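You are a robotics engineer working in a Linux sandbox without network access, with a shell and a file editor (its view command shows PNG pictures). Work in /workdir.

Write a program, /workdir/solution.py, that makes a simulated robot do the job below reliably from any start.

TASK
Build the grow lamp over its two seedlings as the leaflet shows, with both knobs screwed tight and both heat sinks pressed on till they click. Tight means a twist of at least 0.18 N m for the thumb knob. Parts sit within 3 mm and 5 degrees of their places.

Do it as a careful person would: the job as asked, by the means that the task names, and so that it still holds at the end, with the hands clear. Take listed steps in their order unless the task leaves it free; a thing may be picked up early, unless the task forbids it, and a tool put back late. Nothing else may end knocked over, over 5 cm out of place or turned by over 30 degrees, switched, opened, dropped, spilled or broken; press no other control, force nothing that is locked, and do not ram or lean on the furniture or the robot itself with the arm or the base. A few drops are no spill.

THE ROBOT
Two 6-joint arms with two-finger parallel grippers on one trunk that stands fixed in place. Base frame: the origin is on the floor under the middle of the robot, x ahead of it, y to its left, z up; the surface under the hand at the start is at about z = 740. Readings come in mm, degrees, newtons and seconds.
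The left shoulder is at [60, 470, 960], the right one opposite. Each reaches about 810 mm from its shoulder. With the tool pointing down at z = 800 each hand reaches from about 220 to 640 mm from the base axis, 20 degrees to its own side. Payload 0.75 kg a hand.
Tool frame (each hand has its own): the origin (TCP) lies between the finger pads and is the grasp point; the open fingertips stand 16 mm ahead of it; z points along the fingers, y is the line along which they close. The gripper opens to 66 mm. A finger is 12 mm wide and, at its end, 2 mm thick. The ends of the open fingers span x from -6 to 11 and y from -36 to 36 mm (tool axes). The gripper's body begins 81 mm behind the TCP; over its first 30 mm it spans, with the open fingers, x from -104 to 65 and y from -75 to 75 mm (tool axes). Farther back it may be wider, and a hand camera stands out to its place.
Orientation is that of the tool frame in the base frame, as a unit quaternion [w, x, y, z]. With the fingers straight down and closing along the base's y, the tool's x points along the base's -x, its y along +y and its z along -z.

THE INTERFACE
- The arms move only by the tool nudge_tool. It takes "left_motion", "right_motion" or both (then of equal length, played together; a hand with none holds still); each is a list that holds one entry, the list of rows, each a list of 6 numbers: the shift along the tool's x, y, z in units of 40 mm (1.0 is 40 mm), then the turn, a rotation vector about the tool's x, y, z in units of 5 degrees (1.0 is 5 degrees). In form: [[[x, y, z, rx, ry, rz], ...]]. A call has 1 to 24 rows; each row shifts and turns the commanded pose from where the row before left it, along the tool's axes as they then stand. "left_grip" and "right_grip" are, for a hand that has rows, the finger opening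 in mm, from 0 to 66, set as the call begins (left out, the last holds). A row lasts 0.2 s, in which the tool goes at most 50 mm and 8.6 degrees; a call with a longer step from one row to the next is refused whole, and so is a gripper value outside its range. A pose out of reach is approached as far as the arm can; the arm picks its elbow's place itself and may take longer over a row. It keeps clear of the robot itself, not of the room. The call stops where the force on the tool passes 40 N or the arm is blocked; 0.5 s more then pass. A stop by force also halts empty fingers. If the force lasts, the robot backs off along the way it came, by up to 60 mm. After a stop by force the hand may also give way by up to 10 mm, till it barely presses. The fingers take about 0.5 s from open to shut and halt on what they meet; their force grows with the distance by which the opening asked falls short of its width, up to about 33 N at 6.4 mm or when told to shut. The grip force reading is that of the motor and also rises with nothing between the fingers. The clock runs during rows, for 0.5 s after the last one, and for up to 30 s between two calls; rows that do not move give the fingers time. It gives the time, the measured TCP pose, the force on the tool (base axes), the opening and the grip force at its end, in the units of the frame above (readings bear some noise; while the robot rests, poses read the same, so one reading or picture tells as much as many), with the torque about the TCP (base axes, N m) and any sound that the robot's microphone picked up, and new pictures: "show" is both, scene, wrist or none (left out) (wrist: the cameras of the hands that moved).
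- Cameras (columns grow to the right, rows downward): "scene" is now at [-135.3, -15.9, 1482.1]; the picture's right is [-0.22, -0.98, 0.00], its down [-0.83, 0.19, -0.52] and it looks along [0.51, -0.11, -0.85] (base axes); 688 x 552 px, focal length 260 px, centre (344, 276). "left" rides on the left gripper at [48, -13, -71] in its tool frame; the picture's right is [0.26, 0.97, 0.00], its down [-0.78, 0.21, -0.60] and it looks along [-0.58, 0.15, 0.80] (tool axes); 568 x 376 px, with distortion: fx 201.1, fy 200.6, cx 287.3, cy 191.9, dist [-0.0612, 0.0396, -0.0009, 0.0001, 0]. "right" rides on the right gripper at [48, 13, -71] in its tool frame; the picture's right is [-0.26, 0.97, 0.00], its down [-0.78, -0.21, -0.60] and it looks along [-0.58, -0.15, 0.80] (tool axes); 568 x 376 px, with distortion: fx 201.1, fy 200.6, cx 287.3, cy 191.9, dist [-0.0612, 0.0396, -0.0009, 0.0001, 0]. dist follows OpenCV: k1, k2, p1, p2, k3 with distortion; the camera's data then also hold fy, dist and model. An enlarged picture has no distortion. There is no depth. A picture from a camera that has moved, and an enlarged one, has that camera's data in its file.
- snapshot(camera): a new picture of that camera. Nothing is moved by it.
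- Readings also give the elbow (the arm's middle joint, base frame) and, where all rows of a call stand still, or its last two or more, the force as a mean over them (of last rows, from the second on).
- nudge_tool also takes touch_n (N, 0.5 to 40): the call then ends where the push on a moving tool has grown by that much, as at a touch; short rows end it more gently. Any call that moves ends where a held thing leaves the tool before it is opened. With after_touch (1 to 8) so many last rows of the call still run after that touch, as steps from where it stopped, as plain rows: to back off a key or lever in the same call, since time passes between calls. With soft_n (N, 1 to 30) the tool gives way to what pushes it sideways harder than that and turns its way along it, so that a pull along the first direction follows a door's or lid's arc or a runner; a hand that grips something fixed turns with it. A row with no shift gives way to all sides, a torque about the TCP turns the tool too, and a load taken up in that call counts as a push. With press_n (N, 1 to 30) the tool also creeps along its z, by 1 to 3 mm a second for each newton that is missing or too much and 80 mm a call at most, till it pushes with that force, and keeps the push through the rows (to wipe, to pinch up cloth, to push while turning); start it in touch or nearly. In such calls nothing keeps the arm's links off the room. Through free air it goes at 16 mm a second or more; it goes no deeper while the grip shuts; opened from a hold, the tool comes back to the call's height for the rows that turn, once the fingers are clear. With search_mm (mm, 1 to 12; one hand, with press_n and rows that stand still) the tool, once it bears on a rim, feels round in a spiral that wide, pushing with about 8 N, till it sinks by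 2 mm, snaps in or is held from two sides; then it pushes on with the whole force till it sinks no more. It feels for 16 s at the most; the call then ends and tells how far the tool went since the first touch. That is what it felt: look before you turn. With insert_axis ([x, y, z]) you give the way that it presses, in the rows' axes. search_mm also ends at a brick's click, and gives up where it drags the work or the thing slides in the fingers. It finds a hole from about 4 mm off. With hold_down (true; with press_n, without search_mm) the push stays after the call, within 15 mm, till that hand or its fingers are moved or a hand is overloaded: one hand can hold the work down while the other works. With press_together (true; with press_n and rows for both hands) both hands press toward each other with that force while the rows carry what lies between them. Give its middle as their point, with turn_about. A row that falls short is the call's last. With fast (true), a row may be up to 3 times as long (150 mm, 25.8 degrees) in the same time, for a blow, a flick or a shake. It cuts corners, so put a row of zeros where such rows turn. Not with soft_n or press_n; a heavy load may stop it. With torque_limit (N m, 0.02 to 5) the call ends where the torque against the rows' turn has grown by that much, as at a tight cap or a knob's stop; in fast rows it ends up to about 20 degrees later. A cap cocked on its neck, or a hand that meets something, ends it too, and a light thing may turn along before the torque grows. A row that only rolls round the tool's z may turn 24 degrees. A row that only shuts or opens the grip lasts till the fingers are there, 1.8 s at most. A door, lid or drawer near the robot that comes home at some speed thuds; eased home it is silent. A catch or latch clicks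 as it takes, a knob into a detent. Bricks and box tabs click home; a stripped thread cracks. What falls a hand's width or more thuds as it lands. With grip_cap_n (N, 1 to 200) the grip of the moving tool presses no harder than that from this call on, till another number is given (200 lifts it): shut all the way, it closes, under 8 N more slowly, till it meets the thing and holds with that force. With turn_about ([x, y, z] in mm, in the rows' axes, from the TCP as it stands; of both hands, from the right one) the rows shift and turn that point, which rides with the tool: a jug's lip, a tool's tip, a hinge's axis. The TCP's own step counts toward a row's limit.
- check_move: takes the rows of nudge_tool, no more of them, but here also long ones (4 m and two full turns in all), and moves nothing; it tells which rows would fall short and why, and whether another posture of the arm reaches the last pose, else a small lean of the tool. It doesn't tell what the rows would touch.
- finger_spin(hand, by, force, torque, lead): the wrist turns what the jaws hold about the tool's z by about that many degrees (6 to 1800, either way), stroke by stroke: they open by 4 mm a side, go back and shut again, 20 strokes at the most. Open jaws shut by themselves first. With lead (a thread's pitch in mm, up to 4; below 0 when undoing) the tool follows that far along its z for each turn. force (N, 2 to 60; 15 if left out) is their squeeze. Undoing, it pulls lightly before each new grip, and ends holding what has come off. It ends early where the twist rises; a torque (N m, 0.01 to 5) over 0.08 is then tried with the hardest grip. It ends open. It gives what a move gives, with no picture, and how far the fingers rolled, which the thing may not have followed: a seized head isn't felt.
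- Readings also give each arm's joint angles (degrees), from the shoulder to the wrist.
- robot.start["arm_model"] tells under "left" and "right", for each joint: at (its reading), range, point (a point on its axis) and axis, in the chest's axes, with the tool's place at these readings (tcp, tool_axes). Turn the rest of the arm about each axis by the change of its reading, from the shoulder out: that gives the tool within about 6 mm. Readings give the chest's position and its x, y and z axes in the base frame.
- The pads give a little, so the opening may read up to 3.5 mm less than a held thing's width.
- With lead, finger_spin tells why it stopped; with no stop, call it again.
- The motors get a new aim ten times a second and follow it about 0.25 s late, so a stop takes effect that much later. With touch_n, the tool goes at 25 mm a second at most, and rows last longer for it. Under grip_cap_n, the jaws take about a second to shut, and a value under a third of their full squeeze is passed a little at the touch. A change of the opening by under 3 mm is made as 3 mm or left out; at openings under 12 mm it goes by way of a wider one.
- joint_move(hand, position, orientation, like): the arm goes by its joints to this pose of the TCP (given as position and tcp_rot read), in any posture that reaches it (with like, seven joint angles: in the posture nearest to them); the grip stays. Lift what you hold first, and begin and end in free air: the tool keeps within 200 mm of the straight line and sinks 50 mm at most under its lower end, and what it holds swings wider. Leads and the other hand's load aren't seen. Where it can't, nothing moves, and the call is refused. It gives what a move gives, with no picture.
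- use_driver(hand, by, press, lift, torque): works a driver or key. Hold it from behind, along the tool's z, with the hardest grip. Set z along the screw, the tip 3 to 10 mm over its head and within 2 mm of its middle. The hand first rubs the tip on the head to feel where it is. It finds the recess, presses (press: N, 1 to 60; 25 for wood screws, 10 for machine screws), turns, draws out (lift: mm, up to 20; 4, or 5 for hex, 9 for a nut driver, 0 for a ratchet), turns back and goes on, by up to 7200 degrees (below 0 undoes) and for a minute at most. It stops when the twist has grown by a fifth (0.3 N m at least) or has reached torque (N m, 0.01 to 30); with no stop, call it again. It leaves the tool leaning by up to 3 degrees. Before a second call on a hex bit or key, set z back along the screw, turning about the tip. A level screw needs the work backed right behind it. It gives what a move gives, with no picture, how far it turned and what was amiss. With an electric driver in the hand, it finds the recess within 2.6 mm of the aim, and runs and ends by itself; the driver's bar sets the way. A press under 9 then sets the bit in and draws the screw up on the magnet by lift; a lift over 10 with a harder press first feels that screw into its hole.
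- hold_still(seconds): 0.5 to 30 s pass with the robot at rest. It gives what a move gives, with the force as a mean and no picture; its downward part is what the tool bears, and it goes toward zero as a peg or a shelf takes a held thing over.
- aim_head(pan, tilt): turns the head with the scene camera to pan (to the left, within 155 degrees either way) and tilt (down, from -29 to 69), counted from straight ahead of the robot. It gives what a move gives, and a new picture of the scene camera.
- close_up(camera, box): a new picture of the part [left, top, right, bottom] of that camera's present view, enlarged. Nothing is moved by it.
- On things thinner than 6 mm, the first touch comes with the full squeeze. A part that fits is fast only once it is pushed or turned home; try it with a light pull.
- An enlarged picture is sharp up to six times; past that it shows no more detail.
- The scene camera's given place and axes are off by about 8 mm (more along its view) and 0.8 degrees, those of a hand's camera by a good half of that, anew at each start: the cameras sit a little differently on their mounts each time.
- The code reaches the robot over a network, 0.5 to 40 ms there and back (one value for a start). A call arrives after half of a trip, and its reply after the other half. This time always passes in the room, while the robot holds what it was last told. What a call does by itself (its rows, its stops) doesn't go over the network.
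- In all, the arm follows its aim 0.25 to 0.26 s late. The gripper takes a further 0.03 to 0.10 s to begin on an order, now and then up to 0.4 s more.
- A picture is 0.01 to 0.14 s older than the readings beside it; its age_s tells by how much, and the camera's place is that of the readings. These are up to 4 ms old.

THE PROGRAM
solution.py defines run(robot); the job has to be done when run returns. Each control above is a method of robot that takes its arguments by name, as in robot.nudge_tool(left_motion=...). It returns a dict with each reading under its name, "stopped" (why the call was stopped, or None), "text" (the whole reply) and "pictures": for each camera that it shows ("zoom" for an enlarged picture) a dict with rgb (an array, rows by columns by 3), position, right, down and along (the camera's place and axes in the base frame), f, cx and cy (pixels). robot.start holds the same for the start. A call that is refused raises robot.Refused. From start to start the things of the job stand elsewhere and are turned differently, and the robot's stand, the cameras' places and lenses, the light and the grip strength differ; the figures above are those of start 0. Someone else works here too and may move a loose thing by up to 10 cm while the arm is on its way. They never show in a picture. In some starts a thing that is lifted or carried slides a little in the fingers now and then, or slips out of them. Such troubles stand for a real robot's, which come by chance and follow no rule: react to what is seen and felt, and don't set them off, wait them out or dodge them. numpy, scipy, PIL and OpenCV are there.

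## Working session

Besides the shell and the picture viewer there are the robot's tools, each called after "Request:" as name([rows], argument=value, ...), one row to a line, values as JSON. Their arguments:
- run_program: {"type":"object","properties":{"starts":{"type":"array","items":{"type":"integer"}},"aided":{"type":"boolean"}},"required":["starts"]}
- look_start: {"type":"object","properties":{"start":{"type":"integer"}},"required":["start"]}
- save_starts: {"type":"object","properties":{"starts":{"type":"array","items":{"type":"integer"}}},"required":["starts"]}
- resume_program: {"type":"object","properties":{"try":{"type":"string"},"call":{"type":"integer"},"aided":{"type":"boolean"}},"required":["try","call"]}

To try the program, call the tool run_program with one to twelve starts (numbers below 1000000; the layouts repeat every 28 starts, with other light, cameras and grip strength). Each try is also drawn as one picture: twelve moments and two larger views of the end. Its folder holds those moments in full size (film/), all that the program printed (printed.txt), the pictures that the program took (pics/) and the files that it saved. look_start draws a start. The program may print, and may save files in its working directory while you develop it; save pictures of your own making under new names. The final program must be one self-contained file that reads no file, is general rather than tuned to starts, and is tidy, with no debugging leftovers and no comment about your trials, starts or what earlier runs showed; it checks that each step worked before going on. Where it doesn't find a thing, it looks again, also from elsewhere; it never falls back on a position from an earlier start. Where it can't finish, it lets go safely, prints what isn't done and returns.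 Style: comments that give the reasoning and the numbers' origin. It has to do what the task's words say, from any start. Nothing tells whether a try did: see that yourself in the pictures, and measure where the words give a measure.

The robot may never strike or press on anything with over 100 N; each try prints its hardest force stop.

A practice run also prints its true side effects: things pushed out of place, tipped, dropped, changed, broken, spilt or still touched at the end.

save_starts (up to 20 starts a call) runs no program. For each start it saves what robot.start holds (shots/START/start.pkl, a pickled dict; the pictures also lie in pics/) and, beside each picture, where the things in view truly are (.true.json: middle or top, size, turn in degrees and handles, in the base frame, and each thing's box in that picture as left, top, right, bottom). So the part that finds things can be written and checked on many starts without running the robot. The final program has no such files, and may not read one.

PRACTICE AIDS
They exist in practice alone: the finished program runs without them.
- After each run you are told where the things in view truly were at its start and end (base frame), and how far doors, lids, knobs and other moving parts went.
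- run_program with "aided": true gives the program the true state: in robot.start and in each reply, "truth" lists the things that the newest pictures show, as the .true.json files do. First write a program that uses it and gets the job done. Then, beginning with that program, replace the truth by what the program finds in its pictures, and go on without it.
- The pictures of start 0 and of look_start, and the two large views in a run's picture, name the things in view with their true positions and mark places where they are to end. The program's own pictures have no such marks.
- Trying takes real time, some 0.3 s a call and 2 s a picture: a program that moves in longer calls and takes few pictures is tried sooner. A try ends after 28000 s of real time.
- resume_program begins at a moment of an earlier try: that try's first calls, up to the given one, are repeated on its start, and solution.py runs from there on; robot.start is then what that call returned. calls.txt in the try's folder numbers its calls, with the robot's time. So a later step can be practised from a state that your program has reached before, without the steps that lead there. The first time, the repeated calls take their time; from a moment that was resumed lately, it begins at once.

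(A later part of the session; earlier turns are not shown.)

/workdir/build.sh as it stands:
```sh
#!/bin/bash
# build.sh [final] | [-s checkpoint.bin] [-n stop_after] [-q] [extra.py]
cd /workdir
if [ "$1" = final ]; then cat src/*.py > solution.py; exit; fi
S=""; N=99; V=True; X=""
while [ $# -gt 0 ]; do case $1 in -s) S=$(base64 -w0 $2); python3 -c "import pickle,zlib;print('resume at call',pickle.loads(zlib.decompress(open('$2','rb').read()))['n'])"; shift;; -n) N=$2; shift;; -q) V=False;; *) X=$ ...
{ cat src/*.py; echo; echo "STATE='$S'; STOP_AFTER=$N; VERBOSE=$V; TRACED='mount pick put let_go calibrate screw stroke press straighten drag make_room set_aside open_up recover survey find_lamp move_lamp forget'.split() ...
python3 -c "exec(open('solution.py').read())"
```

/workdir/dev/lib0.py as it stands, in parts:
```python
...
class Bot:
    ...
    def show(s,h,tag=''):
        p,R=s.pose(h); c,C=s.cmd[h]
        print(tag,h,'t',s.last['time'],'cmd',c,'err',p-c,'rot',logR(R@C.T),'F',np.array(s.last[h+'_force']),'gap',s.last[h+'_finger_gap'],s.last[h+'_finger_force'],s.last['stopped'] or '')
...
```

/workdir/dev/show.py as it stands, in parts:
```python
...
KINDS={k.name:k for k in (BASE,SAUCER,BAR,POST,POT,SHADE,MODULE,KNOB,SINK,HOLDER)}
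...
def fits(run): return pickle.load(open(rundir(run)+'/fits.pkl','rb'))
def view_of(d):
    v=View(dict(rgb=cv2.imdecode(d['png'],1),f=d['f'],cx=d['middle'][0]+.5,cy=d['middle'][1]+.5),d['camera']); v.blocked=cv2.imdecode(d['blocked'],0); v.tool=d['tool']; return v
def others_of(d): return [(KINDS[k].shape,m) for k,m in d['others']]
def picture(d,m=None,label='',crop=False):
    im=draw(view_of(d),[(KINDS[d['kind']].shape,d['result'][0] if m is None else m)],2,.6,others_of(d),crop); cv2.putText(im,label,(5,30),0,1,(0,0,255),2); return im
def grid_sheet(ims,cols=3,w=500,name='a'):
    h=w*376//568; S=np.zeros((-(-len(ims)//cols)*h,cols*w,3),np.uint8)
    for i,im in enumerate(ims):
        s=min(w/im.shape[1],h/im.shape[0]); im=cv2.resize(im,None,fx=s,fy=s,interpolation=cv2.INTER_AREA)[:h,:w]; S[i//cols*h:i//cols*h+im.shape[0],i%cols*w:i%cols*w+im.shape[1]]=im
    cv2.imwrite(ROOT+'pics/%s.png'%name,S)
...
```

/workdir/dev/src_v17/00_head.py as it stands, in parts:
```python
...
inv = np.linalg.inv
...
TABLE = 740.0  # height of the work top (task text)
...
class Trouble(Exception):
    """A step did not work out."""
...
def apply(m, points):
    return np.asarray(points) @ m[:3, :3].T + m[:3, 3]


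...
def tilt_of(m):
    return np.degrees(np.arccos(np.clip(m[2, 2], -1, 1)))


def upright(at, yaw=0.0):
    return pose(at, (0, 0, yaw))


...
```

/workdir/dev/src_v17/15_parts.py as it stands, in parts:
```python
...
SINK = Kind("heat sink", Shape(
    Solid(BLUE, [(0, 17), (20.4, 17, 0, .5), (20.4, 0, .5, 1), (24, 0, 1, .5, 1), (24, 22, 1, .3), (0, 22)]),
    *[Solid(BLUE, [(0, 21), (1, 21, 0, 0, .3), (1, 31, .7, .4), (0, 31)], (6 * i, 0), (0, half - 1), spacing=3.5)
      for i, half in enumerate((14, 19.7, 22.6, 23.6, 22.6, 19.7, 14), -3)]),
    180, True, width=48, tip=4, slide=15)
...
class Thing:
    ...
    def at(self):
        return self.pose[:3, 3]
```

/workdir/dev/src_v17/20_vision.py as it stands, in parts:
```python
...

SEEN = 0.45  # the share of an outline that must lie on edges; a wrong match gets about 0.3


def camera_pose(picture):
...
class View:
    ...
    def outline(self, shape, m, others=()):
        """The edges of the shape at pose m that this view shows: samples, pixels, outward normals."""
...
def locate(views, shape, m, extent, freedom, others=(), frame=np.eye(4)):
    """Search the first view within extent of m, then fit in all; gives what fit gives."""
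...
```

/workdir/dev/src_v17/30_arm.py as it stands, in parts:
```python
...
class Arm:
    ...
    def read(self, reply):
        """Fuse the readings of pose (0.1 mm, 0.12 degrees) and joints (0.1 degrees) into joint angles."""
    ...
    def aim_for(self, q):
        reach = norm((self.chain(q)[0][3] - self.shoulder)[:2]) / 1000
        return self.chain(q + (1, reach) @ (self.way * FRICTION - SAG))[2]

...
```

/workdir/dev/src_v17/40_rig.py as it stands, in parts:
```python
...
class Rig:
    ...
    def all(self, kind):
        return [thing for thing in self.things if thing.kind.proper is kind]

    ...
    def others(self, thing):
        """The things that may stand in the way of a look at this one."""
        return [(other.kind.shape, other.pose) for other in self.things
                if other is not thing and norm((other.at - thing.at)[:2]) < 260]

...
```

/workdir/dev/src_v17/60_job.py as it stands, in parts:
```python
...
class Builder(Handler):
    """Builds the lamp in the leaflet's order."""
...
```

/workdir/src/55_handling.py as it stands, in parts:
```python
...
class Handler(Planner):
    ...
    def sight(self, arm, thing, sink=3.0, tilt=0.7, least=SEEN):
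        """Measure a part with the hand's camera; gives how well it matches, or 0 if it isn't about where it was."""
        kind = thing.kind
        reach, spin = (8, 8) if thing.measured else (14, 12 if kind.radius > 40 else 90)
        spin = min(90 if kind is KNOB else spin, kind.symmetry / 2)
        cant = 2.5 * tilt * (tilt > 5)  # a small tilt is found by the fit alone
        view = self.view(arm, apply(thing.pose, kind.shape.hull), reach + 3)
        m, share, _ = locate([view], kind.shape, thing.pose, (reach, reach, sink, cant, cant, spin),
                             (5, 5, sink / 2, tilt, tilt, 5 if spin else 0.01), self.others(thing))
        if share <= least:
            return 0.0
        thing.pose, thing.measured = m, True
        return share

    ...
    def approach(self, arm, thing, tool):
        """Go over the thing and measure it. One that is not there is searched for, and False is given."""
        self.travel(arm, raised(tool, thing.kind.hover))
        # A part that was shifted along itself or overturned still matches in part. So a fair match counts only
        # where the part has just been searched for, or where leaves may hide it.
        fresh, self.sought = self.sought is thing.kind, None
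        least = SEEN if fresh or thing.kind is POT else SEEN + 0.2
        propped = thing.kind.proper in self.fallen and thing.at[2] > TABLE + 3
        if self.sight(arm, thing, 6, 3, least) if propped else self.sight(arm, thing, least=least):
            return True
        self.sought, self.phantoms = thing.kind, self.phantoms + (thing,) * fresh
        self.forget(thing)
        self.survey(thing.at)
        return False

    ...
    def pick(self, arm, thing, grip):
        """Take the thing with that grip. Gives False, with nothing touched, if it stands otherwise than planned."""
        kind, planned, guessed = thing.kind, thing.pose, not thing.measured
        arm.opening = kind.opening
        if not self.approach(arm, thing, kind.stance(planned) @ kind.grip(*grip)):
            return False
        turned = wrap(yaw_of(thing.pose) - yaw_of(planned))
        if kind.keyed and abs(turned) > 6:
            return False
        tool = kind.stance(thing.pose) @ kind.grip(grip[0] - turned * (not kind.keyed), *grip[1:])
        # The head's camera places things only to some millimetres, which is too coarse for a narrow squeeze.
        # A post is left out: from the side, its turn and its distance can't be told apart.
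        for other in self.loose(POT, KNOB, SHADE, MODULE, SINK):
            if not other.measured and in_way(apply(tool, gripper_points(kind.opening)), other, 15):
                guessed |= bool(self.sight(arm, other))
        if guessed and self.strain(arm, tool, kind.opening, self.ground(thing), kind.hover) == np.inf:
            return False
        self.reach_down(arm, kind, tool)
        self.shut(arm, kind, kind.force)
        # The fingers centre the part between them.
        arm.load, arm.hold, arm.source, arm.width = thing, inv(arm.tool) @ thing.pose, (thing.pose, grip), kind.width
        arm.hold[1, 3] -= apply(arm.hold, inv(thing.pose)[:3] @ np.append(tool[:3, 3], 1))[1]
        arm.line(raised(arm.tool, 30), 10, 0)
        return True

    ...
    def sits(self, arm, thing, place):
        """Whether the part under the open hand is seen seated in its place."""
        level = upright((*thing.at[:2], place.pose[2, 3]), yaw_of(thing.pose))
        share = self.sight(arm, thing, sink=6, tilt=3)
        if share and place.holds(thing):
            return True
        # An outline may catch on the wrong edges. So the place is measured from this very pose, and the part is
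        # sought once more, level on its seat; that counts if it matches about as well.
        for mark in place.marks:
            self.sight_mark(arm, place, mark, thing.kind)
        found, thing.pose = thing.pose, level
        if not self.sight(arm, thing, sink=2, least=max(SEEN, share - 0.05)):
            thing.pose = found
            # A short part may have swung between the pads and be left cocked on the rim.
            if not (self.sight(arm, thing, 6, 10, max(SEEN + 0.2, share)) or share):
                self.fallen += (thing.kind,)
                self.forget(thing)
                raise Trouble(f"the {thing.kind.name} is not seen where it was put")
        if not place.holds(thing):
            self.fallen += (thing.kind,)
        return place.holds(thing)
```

```bash
cd /workdir && cat > dev/e_cock2.py <<'EOF'
# resume 052_start125 at call 753: the first sink has been set aside and its module is cocked
Builder.fasten=lambda self,place: True
Builder.free_bar=Builder.open_up=lambda self: True
_exp=experiment
def experiment(g):
    for a in g.arms:
        a.read(g.robot.start); a.plan=a.q; a.way=0*a.way; a.aim=a.aim_for(a.q); a.load=None
    g.arms[0].opening=66.0
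    min(g.all(SINK),key=lambda t:t.at[1]).pose=upright((300,-20,TABLE),105)
    first=[1]; _fit_one=g.fit_one
    def fit_one(kind,place):
        if first:
            first.pop(); g.goal=kind,place; raise Trouble('forced')
        return _fit_one(kind,place)
    g.fit_one=fit_one
    _exp(g)
EOF
./build.sh -s runs/052_start125/cp_10.bin -q dev/e_cock2.py; sed -n 751,755p runs/052_start125/calls.txt
```

```text
resume at call 696
751 1272.6 s nudge_tool
752 1274.3 s nudge_tool
753 1274.3 s close_up
754 1279.4 s nudge_tool
755 1280.4 s aim_head
```

Request:
resume_program(try="052_start125", call=753)

```text
start 125: the program ran to its end; ended at 1603 s after 141 calls; force stops 0; side effects: none; picture: runs/053_start125/film.png
truly, at the start (base frame, mm): lamp base middle [435.0, -77.0, 759.0], turned -89.0 degrees; pot saucer middle [303.0, -101.0, 757.0], turned 81.0 degrees; lamp bar middle [570.0, -87.0, 747.0], turned -83.0 degrees; square post middle [501.0, 150.0, 832.0], turned -88.0 degrees; seedling pot middle [332.0, 141.0, 780.0], turned -36.0 degrees; lamp shade middle [453.0, -419.0, 762.0], turned 63.0 degrees; light module middle [258.0, 49.0, 749.0], turned 30.0 degrees; square post middle [567.0, 152.0, 832.0], turned -88.0 degrees; seedling pot middle [426.0, 141.0, 780.0], turned 86.0 degrees; lamp shade middle [492.0, -287.0, 762.0], turned 6.0 degrees; light module middle [315.0, -251.0, 749.0], turned 2.0 degrees; thumb knob middle [582.0, -397.0, 753.0], turned -47.0 degrees; heat sink middle [327.0, -365.0, 755.0], turned -1.0 degrees; thumb knob middle [391.0, -294.0, 753.0], turned -4.0 degrees; heat sink middle [327.0, 49.0, 755.0], turned -83.0 degrees; humidifier tank middle [485.0, -532.0, 790.0], turned 90.0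 degrees
truly, at the end (base frame, mm): lamp base middle [435.0, -77.0, 759.0], turned -89.0 degrees; pot saucer middle [435.0, -77.0, 771.0], turned 91.0 degrees; lamp bar middle [434.0, -76.0, 901.0], turned -90.0 degrees; square post middle [433.0, 41.0, 836.0], turned 179.0 degrees; seedling pot middle [435.0, -25.0, 798.0], turned -48.0 degrees; lamp shade middle [434.0, -24.0, 904.0], turned 140.0 degrees; light module middle [434.0, -130.0, 928.0], turned -74.0 degrees; square post middle [436.0, -195.0, 836.0], turned 179.0 degrees; seedling pot middle [437.0, -130.0, 798.0], turned 163.0 degrees; lamp shade middle [434.0, -129.0, 904.0], turned -9.0 degrees; light module middle [434.0, -24.0, 931.0], turned 77.0 degrees; thumb knob middle [433.0, 41.0, 921.0], turned 16.0 degrees; heat sink middle [296.0, -26.0, 755.0], turned 104.0 degrees; thumb knob middle [436.0, -195.0, 921.0], turned -6.0 degrees; heat sink middle [327.0, 49.0, 755.0], turned -83.0 degrees; filter cartridge middle [325.0, -502.0, 756.0], turned 90.0 degrees
truly, parts that move: brown carton back bottom flap turns from 90 (shut) to 0 (open) degrees: 0 at the start, 0 to 0 on the way, 0 at the end
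Mishap: forced
Mishap: no loose light module is to be seen
Mishap: no grip reaches the light module
Mishap: no loose light module is to be seen
doubts [] fitted 12
FAILED Trouble('no grip reaches the light module')
```

```bash
cd /workdir && grep -v "stock#.*gone () new ()" runs/053_start125/out.txt | cut -c1-170 | head -60
```

```text
 696     0 recover
 698  1278   survey [300.67 -18.5  800.02]
 708  1290   fit#0 light module 0.39 [436.55 -18.26 919.22] yaw 60.9 tilt 0.5 d [-3.  -0.4 -0.3 -0.3 -1.2  0. ]
 709  1290   fit#1 shade 0.82 [437.98 -15.86 882.19] yaw 76.1 tilt 0.1 d [-0.7  0.3  0.1 -0.1 -0.   0. ]
 710  1290   fit#2 light module 0.40 [434.23 -20.16 919.2 ] yaw 60.9 tilt 0.0 d [-5.8  0.7  0.1  0.  -0.   0. ]
 711  1290   fit#3 light module 0.68 [439.54 -18.02 921.46] yaw 67.3 tilt 19.2 d [ -1.4  -2.9   2.  -13.  -15.3   4.6]
 711  1290 sits R light module[440 -18 921] place[438 -16 919] -> False
 711  1290   miss [-1.7 -2.1  2.3] tilt 19.2 yaw 0.2 true None
 711  1290 plan light module[440 -18 921] place[438 -16 919] -> (3.36,R,(315,15,0),place[438 -16 919],(330,15,0))
 711  1290 pick R light module[440 -18 921] (315,15,0)
 713  1294   fit#4 light module 0.24 [445.53 -17.1  919.33] yaw 67.2 tilt 18.5 d [ 2.6 -4.4 -4.   0.7  0.3 -0. ]
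 713  1294   forget light module[440 -18 921]
 713  1294   survey [439.54 -18.02 921.46]
 748  1380     fit#5 light module 0.81 [ 961.7  -330.32  740.  ] yaw -0.0 tilt 0.0 d [14.2  4.7  0.   0.  -0.  -0. ]
 748  1380     fit#6 light module/90 0.95 [ 955.47 -330.52  740.  ] yaw 0.0 tilt 0.0 d [ 8.   4.5  0.   0.  -0.   0. ]
 748  1380     fit#7 light module/180 0.95 [ 960.66 -330.34  740.  ] yaw -0.0 tilt 0.0 d [13.2  4.7  0.   0.  -0.  -0. ]
 748  1380     fit#8 light module 0.82 [ 959.65 -330.24  741.55] yaw -0.0 tilt 1.6 d [12.2  4.8  1.5  0.6 -1.5 -0. ]
 748  1380     fit#9 light module 0.82 [ 959.49 -330.27  741.64] yaw -0.0 tilt 1.6 d [-0.2 -0.   1.6  0.6 -1.5 -0. ]
 748  1380     fit#10 light module 0.84 [ 962.04 -330.19  740.35] yaw -0.0 tilt 1.6 d [ 2.5  0.1  0.4  0.6 -1.4  0. ]
 748  1380     fit#11 light module/90 0.95 [ 955.09 -330.49  740.31] yaw -0.0 tilt 0.4 d [ 7.6  4.5  0.3  0.1 -0.4 -0. ]
 748  1380     fit#12 light module/90 0.95 [ 954.74 -330.54  740.52] yaw -0.1 tilt 0.3 d [-0.3 -0.   0.5  0.  -0.3 -0. ]
 748  1380     fit#13 light module/90 0.95 [ 954.6  -330.54  740.6 ] yaw -0.1 tilt 0.3 d [-0.1 -0.   0.6 -0.  -0.3 -0. ]
 748  1380     fit#14 light module/180 0.95 [ 959.3  -330.32  741.19] yaw -0.0 tilt 1.1 d [11.8  4.7  1.2  0.3 -1.1  0. ]
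 748  1380     fit#15 light module/180 0.95 [ 958.98 -330.35  741.37] yaw -0.0 tilt 1.1 d [-0.3 -0.   1.4  0.3 -1.   0. ]
 748  1380     fit#16 light module/180 0.95 [ 958.84 -330.36  741.45] yaw -0.0 tilt 1.1 d [-0.1 -0.   1.4  0.3 -1.   0. ]
 748  1380 -> False
 748  1380 recover
 752  1387   survey [ 558.4  -342.15  994.78]
 762  1403     fit#17 light module 0.76 [ 956.04 -329.89  740.  ] yaw -0.0 tilt 0.0 d [ 8.5  5.1  0.   0.  -0.  -0. ]
 762  1403     fit#18 light module/90 0.95 [ 950.4  -329.96  740.  ] yaw 0.1 tilt 0.0 d [ 5.4  0.   0.  -0.  -0.   0.1]
 762  1403     fit#19 light module/180 0.95 [ 955.8  -329.83  740.  ] yaw -0.0 tilt 0.0 d [ 8.3  5.2  0.   0.  -0.  -0. ]
 762  1403     stock#14 gone () new (light module/90[ 950 -330  740]) missing ()
 762  1403 plan_righting light module/90[ 950 -330  740] -> (inf)
 762  1403 make_room (light module/90[ 950 -330  740])
 762  1403   forget light module/90[ 950 -330  740]
 762  1403   TROUBLE no grip reaches the light module
 762  1403 recover
 765  1409   survey [ 560.83 -341.46  997.43]
 775  1424     fit#20 light module 0.81 [ 957.34 -328.54  740.  ] yaw -0.0 tilt 0.0 d [ 9.8  6.5  0.   0.  -0.  -0. ]
 775  1424     fit#21 light module/90 0.95 [ 952.08 -328.65  740.  ] yaw -0.2 tilt 0.0 d [ 7.1 -1.1  0.   0.  -0.  -0.2]
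 775  1424     fit#22 light module/180 0.95 [ 956.81 -328.46  740.  ] yaw -0.0 tilt 0.0 d [ 9.3  6.5  0.   0.  -0.  -0. ]
 775  1424     fit#23 light module 0.80 [ 958.06 -328.29  740.77] yaw -0.0 tilt 1.8 d [10.6  6.7  0.8  0.7 -1.7  0. ]
 775  1424     fit#24 light module 0.80 [ 956.93 -328.37  741.25] yaw -0.0 tilt 1.7 d [-1.1 -0.1  1.3  0.5 -1.6  0. ]
 775  1424     fit#25 light module 0.80 [ 956.37 -328.4   741.54] yaw -0.0 tilt 1.7 d [-0.6 -0.   1.5  0.6 -1.6 -0. ]
 775  1424     fit#26 light module/90 0.95 [ 952.08 -328.6   740.19] yaw 0.2 tilt 0.5 d [ 7.1 -1.1  0.2  0.1 -0.5  0.2]
 775  1424     fit#27 light module/90 0.95 [ 951.56 -328.64  740.52] yaw 0.3 tilt 0.4 d [-0.5 -0.   0.5  0.  -0.4  0.1]
 775  1424     fit#28 light module/90 0.95 [ 951.34 -328.65  740.65] yaw 0.3 tilt 0.4 d [-0.2 -0.   0.7 -0.  -0.4  0. ]
 775  1424     fit#29 light module/180 0.95 [ 955.44 -328.5   741.32] yaw -0.0 tilt 0.9 d [ 7.9  6.5  1.3  0.3 -0.9  0. ]
 775  1424     fit#30 light module/180 0.95 [ 957.11 -328.43  740.39] yaw -0.0 tilt 1.1 d [ 1.7  0.1  0.4  0.3 -1.1  0. ]
 775  1424     fit#31 light module/180 0.95 [ 956.   -328.46  740.99] yaw -0.0 tilt 1.0 d [-1.1 -0.   1.   0.4 -0.9  0. ]
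 800  1492 recover
 802  1496   survey [229.87 102.53 957.86]
 836  1572     fit#32 light module 0.77 [ 955.43 -331.49  740.  ] yaw -0.0 tilt 0.0 d [ 7.9  3.5  0.   0.  -0.  -0. ]
 836  1572     fit#33 light module/90 0.95 [ 949.82 -331.52  740.  ] yaw 0.3 tilt 0.0 d [ 4.8  1.   0.  -0.  -0.   0.3]
 836  1572     fit#34 light module/180 0.95 [ 955.18 -331.43  740.  ] yaw -0.0 tilt 0.0 d [ 7.7  3.6  0.   0.  -0.  -0. ]
 836  1572     fit#35 light module 0.77 [ 954.5  -331.4   740.86] yaw -0.0 tilt 1.2 d [ 7.   3.6  0.9  0.5 -1.1  0. ]
 836  1572     fit#36 light module 0.77 [ 953.93 -331.39  741.21] yaw -0.0 tilt 1.2 d [-0.6  0.   1.2  0.5 -1.1  0. ]
 836  1572     fit#37 light module 0.77 [ 953.7  -331.4   741.36] yaw -0.0 tilt 1.2 d [-0.2 -0.   1.4  0.5 -1.   0. ]
 836  1572     fit#38 light module/90 0.95 [ 949.34 -331.55  740.4 ] yaw 0.3 tilt 0.3 d [ 4.3  1.   0.4 -0.1 -0.3  0.3]
 836  1572     fit#39 light module/90 0.95 [ 949.41 -331.52  740.36] yaw 0.5 tilt 0.3 d [ 0.1  0.   0.4 -0.  -0.3  0.2]
```

```bash
cd /workdir && export OMP_NUM_THREADS=1 && cat > dev/t33.py <<'EOF'
exec(open('/workdir/dev/show.py').read().split("if __name__")[0])
import time
ims=[]
for run,i in (('053_start125',3),('053_start125',4),('051_start111',3)):
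    F=fits(run); d=F[i]; v=view_of(d); k=KINDS[d['kind']]; print(run,i,d['args'],round(d['result'][1],2), d['ref'][:3,3].round(1))
    if run[2]=='3': ims.append(picture(d,label='%d %.2f'%(i,d['result'][1])))
    for ext in ((14,14,6,25,25,0),(8,8,6,25,25,0)):
        m=d['ref']; out=[]
        for rep in range(3):
            m,s,_=locate([v],k.shape,m,ext,(5,5,3,10,10,.01),others_of(d)); out.append('%.2f %s %.1f'%(s,m[:3,3].round(1),tilt_of(m)))
        print(ext,out)
    if run[2]=='3': ims.append(picture(d,m,'%.2f'%s))
grid_sheet(ims,2,600)
EOF
python3 dev/t33.py
```

```text
053_start125 3 (14, 14, 6, 25.0, 25.0, 0.0) 0.68 [437.6 -15.4 919.5]
(14, 14, 6, 25, 25, 0) ['0.68 [439.5 -18.  921.5] 19.2', '0.87 [441.2 -11.5 924.7] 39.7', '0.97 [441.2 -11.3 925.1] 40.9']
(8, 8, 6, 25, 25, 0) ['0.80 [440.3 -13.7 922.3] 29.5', '0.82 [440.3 -13.5 922.8] 30.5', '0.82 [440.4 -13.2 923. ] 31.6']
053_start125 4 (8, 8, 6, 0.0, 0.0, 0.0) 0.24 [439.5 -18.  921.5]
(14, 14, 6, 25, 25, 0) ['0.90 [441.3 -11.8 925.6] 40.6', '0.90 [441.3 -11.8 925.6] 40.6', '0.90 [441.3 -11.8 925.6] 40.6']
(8, 8, 6, 25, 25, 0) ['0.91 [441.3 -11.8 925.6] 40.6', '0.92 [441.3 -11.8 925.6] 40.7', '0.92 [441.3 -11.8 925.6] 40.7']
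051_start111 3 (14, 14, 6, 25.0, 25.0, 0.0) 0.94 [558.7  -2.1 918.7]
(14, 14, 6, 25, 25, 0) ['0.94 [557.3   0.5 923. ] 21.8', '0.95 [557.2   0.4 923.1] 21.8', '0.95 [557.2   0.4 923.1] 21.8']
(8, 8, 6, 25, 25, 0) ['0.95 [557.2   0.4 923. ] 21.8', '0.95 [557.2   0.4 923.1] 21.8', '0.95 [557.2   0.4 923.1] 21.8']
```

View /workdir/pics/a.png

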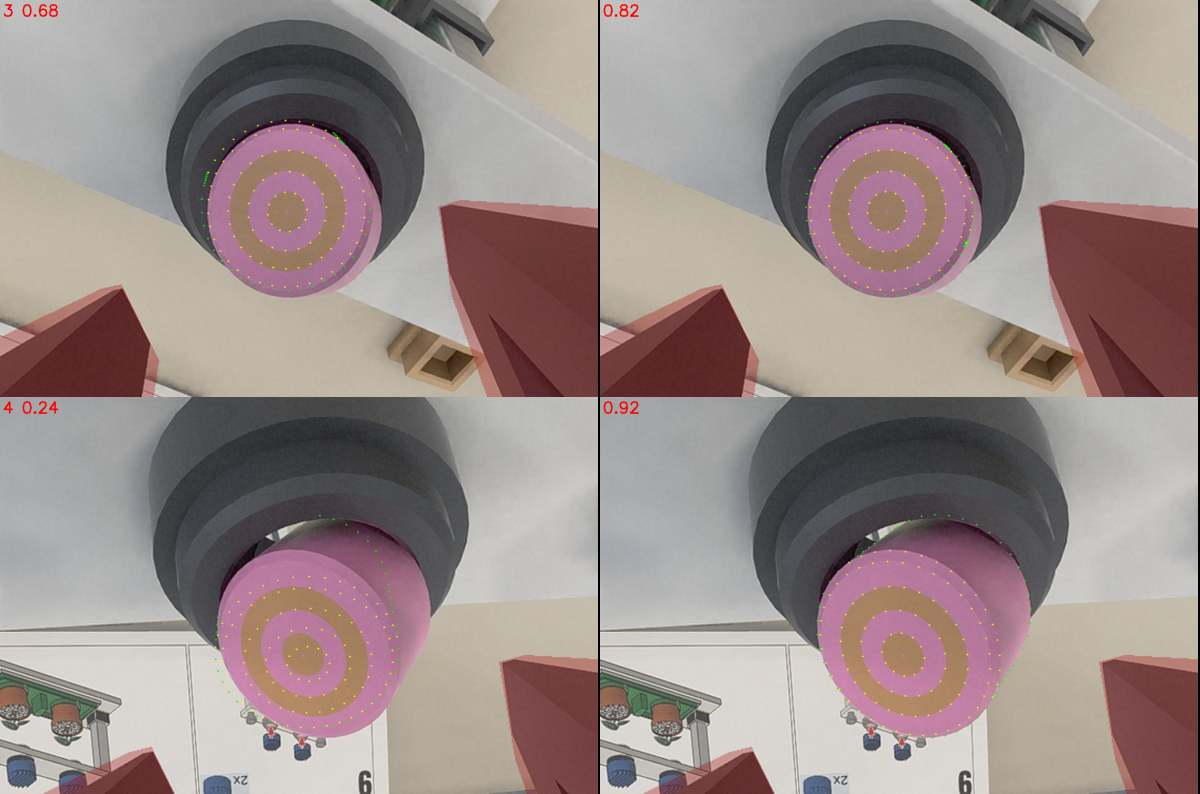

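```bash
cd /workdir && export OMP_NUM_THREADS=1 && cat > /tmp/ed.py <<'EOF'
def sub(f,a,b):
    p='/workdir/'+f; s=open(p).read(); assert s.count(a)==1,(f,a,s.count(a)); open(p,'w').write(s.replace(a,b))
sub('src/55_handling.py','''        cant = 2.5 * tilt * (tilt > 5)  # a small tilt is found by the fit alone
        view = self.view(arm, apply(thing.pose, kind.shape.hull), reach + 3)
        m, share, _ = locate([view], kind.shape, thing.pose, (reach, reach, sink, cant, cant, spin),
                             (5, 5, sink / 2, tilt, tilt, 5 if spin else 0.01), self.others(thing))
''','''        view, m = self.view(arm, apply(thing.pose, kind.shape.hull), reach + 3), thing.pose
        # A small tilt is found by the fit alone. A large one is searched for in rounds, as it changes the outline.
        for cant in (25, 25, 25) if tilt > 5 else (0,):
            m, share, _ = locate([view], kind.shape, m, (reach, reach, sink, cant, cant, spin),
                                 (5, 5, sink / 2, tilt, tilt, 5 if spin else 0.01), self.others(thing))
''')
sub('src/55_handling.py','''        propped = thing.kind.proper in self.fallen and thing.at[2] > TABLE + 3
        if self.sight(arm, thing, 6, 3, least) if propped else self.sight(arm, thing, least=least):
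            return True
''','''        propped = thing.kind.proper in self.fallen and thing.at[2] > TABLE + 3
        looks = [(6, 3, least), (6, 10, COCKED)] if propped else [(3, 0.7, least)]
        if any(self.sight(arm, thing, *look) for look in looks):
            return True
''')
sub('src/55_handling.py','max(SEEN + 0.2, share)) or share):','max(COCKED, share)) or share):')
sub('src/55_handling.py','''        if kind.keyed and abs(turned) > 6:
''','''        if kind.keyed and abs(turned) > 6 or tilt_of(inv(planned) @ thing.pose) > 12:
''')
sub('src/20_vision.py','''a wrong match gets about 0.3
''','''a wrong match gets about 0.3
COCKED = 0.7  # the same where any tilt is allowed, which lets a wrong match get more
''')
EOF
python3 /tmp/ed.py && awk 'length>120' src/*.py | wc -l && grep -n "def tilt_of" -A4 src/00_head.py && ./build.sh -s runs/052_start125/cp_10.bin -q dev/e_cock2.py
```

```text
0
68:def tilt_of(m):
69-    return np.degrees(np.arccos(np.clip(m[2, 2], -1, 1)))
70-
71-
72-def upright(at, yaw=0.0):
resume at call 696
```

Request:
resume_program(try="052_start125", call=753)

```text
start 125: the program ran to its end; ended at 1432 s after 120 calls; force stops 0; side effects: none; picture: runs/054_start125/film.png
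truly, at the start (base frame, mm): lamp base middle [435.0, -77.0, 759.0], turned -89.0 degrees; pot saucer middle [303.0, -101.0, 757.0], turned 81.0 degrees; lamp bar middle [570.0, -87.0, 747.0], turned -83.0 degrees; square post middle [501.0, 150.0, 832.0], turned -88.0 degrees; seedling pot middle [332.0, 141.0, 780.0], turned -36.0 degrees; lamp shade middle [453.0, -419.0, 762.0], turned 63.0 degrees; light module middle [258.0, 49.0, 749.0], turned 30.0 degrees; square post middle [567.0, 152.0, 832.0], turned -88.0 degrees; seedling pot middle [426.0, 141.0, 780.0], turned 86.0 degrees; lamp shade middle [492.0, -287.0, 762.0], turned 6.0 degrees; light module middle [315.0, -251.0, 749.0], turned 2.0 degrees; thumb knob middle [582.0, -397.0, 753.0], turned -47.0 degrees; heat sink middle [327.0, -365.0, 755.0], turned -1.0 degrees; thumb knob middle [391.0, -294.0, 753.0], turned -4.0 degrees; heat sink middle [327.0, 49.0, 755.0], turned -83.0 degrees; humidifier tank middle [485.0, -532.0, 790.0], turned 90.0 degrees
truly, at the end (base frame, mm): lamp base middle [435.0, -77.0, 759.0], turned -89.0 degrees; pot saucer middle [435.0, -77.0, 771.0], turned 91.0 degrees; lamp bar middle [434.0, -76.0, 901.0], turned -90.0 degrees; square post middle [433.0, 41.0, 836.0], turned 179.0 degrees; seedling pot middle [435.0, -25.0, 798.0], turned -48.0 degrees; lamp shade middle [434.0, -25.0, 904.0], turned 145.0 degrees; square post middle [436.0, -195.0, 836.0], turned 179.0 degrees; seedling pot middle [437.0, -130.0, 798.0], turned 163.0 degrees; lamp shade middle [435.0, -129.0, 904.0], turned -6.0 degrees; thumb knob middle [433.0, 41.0, 921.0], turned 16.0 degrees; heat sink middle [434.0, -25.0, 935.0], turned 89.0 degrees; thumb knob middle [436.0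, -195.0, 921.0], turned -6.0 degrees; heat sink middle [435.0, -129.0, 935.0], turned -90.0 degrees; filter cartridge middle [325.0, -502.0, 756.0], turned 90.0 degrees; brown carton back bottom flap middle [331.0, 515.0, 750.0], turned to 0.0 degrees (shut 90.0, open 0.0); float keeper middle [315.0, -555.0, 747.0], turned 90.0 degrees
truly, parts that move: brown carton back bottom flap turns from 90 (shut) to 0 (open) degrees: 0 at the start, 0 to 0 on the way, 0 at the end
Mishap: forced
doubts [] fitted 15
```

```bash
cd /workdir && grep -v "stock#.*gone () new ()" runs/054_start125/out.txt | cut -c1-170 | head -45
```

```text
 696     0 recover
 698  1278   survey [300.47 -18.5  800.01]
 708  1290   fit#0 light module 0.38 [434.3  -20.29 918.99] yaw 60.9 tilt 0.5 d [-5.9  0.6 -0.6 -0.  -1.1  0. ]
 709  1290   fit#1 shade 0.83 [438.11 -16.13 882.08] yaw 76.1 tilt 0.1 d [-0.9  0.1 -0.  -0.1 -0.   0. ]
 710  1290   fit#2 light module 0.37 [436.67 -18.71 919.2 ] yaw 60.9 tilt 0.1 d [-3.3 -0.7  0.1 -0.1 -0.1  0. ]
 711  1290   fit#3 light module 0.79 [440.5  -14.28 922.08] yaw 65.7 tilt 28.8 d [  2.4  -1.9   2.6  -8.3 -28.4   2.5]
 711  1290   fit#4 light module 0.81 [440.55 -13.74 922.69] yaw 66.1 tilt 31.0 d [ 0.7  0.1  0.3  0.3 -2.4  0. ]
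 711  1290   fit#5 light module 0.77 [440.56 -13.49 922.86] yaw 66.3 tilt 31.9 d [ 0.3  0.1  0.   0.2 -0.9  0. ]
 711  1290 sits R light module[441 -13 923] place[438 -16 919] -> False
 711  1290   miss [ 3.1 -1.8  3.8] tilt 31.9 yaw 0.2 true None
 711  1290 plan light module[441 -13 923] place[438 -16 919] -> (3.51,R,(345,15,0),place[438 -16 919],(330,15,0))
 711  1290 pick R light module[441 -13 923] (345,15,0)
 713  1295   fit#6 light module 0.94 [441.58 -12.16 925.38] yaw 68.0 tilt 39.9 d [ 2.7 -0.6  1.3 -0.8 -8.1  0. ]
 719  1304 put R place[438 -16 919] (330,15,0)
 721  1307   fit#7 light module 0.95 [454.72   3.11 946.4 ] yaw 63.1 tilt 3.5 d [-0.7 -0.   1.4 -0.8  3.3  0. ]
 722  1307   fit#8 shade 0.77 [438.16 -15.42 882.27] yaw 76.1 tilt 0.2 d [ 0.6  0.1  0.2 -0.  -0.1  0. ]
 726  1313   tap R place[438 -15 919] [436.5 -16.9 944.2] -> 9.72
 728  1314   fit#9 light module 0.96 [438.12 -17.11 937.53] yaw 62.6 tilt 0.6 d [ 0.1 -0.   0.1 -0.2 -0.2  0. ]
 730  1317   tap R place[438 -15 919] [435.8 -16.2 944.1] -> 11.63
 732  1318   fit#10 light module 0.96 [437.33 -16.17 939.72] yaw 62.6 tilt 0.4 d [ 0. -0.  0. -0.  0.  0.]
 738  1325   tap R place[438 -15 919] [436.7 -18.2 944.1] -> 0.50
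 738  1325 let_go R light module
 742  1329   fit#11 light module 0.96 [436.7  -15.6  919.29] yaw 62.5 tilt 0.6 d [-1.3  3.  -0.5  0.5  1.6 -0. ]
 742  1329 sits R light module[437 -16 919] place[438 -15 919] -> True
 742  1329   miss [-0.5  1.3  0. ] tilt 0.6 yaw 0.4 true None
 742  1329 plan heat sink[330  55 740] place[438 -15 919] -> (4.19,R,(135,15,0),place[438 -15 919],(315,15,0))
 742  1329 plan heat sink[300 -20 740] place[438 -15 919] -> (2.16,R,(315,15,0),place[438 -15 919],(315,15,0))
 742  1329 pick R heat sink[300 -20 740] (315,15,0)
 744  1334   fit#12 heat sink 0.88 [300.38 -20.02 739.78] yaw 104.9 tilt 0.1 d [-0.1 -0.4 -0.2 -0.1  0.  -0.1]
 752  1346 put R place[438 -15 919] (315,15,0)
 754  1350   fit#13 heat sink 0.97 [454.19 -31.12 987.22] yaw 91.5 tilt 0.4 d [-1.1 -0.   0.5  0.2  0.2 -0.1]
 755  1350   fit#14 shade 0.80 [437.47 -15.77 882.08] yaw 76.1 tilt 0.2 d [-0.5  0.6 -0.2 -0.  -0.   0. ]
 765  1364   tap R place[437 -16 919] [434.2 -19.2 937.9] -> 1.00
 765  1364 let_go R heat sink
 769  1368   fit#15 heat sink 0.94 [438.67 -16.03 919.93] yaw 89.8 tilt 0.4 d [-1.9  1.2 -1.6  0.3 -0.  -1.3]
 769  1368 sits R heat sink[439 -16 920] place[437 -16 919] -> True
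 769  1368   miss [-0.3 -1.3  0.9] tilt 0.4 yaw -1.3 true None
 769  1368 press heat sink[439 -16 920]
 773  1373     push 10 tool [437.28 -18.27 968.86] yaw -135.6 gap 0.0 25.7 F [6.3, 7.9, 19.2] T [-0.07, -0.01, 0.01]
 774  1374   !! nudge_tool None ['heard: snap']
 774  1374     push 14 tool [436.29 -18.21 968.47] yaw -135.6 gap 0.0 25.7 F [8.2, 12.0, 22.5] T [-0.02, -0.19, -0.02]
 776  1376 plan heat sink[330  55 740] place[ 441 -121  919] -> (3.85,R,(135,10,0),place[ 441 -121  919],(315,10,0))
 776  1376 pick R heat sink[330  55 740] (135,10,0)
 778  1380   fit#16 heat sink 0.88 [329.14  55.06 739.62] yaw -81.9 tilt 0.0 d [-0.2 -0.4 -0.4  0.   0.   0.2]
 785  1393 put R place[ 441 -121  919] (315,10,0)
```

```bash
cd /workdir && cp -r src dev/src_v18 && ./build.sh final && python3 -c "import ast;ast.parse(open('solution.py').read())" && python3 -m pyflakes solution.py 2>&1 | head; wc -l solution.py; sed -n 1,40p solution.py; grep -nE "open\(|pickle|truth|DEV|TODO|trial|earlier run" solution.py
```

```text
python3.13: No module named pyflakes
2235 solution.py
"""Builds the grow lamp in the leaflet's order: saucer, pots, posts, bar, knobs, shades, light modules, heat sinks.

The fits have less than a millimetre of play, while the arms and cameras err by several. So:
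- both hands first look at the lamp's base from many sides, which gives the errors of joints and cameras;
- parts are found by their colour, and measured by fitting the outlines of their shapes to enlarged pictures;
- the part in the fingers and its place are measured with the same camera, so that most errors cancel;
- each part is lowered by feel, and counts as fitted only when it is seen seated or heard to snap;
- after a slip, or where a part has been moved, the table is surveyed anew and the step is taken up again.
"""
import itertools
import re

import cv2
import numpy as np
from scipy import ndimage
from scipy.optimize import least_squares, linprog
from scipy.spatial.transform import Rotation

inv = np.linalg.inv
norm = np.linalg.norm
TABLE = 740.0  # height of the work top (task text)
UP = np.array([0.0, 0.0, 1.0])


class Trouble(Exception):
    """A step did not work out."""


# ---------------------------------------------------------------- poses (mm, degrees)

def turn(vector):
    return cv2.Rodrigues(np.radians(np.asarray(vector, float)))[0]


def turn_of(rot):
    return np.degrees(Rotation.from_matrix(rot).as_rotvec())


def pose(at=(0, 0, 0), by=(0, 0, 0)):
    """4x4 pose from a position and a rotation (vector or matrix)."""
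```

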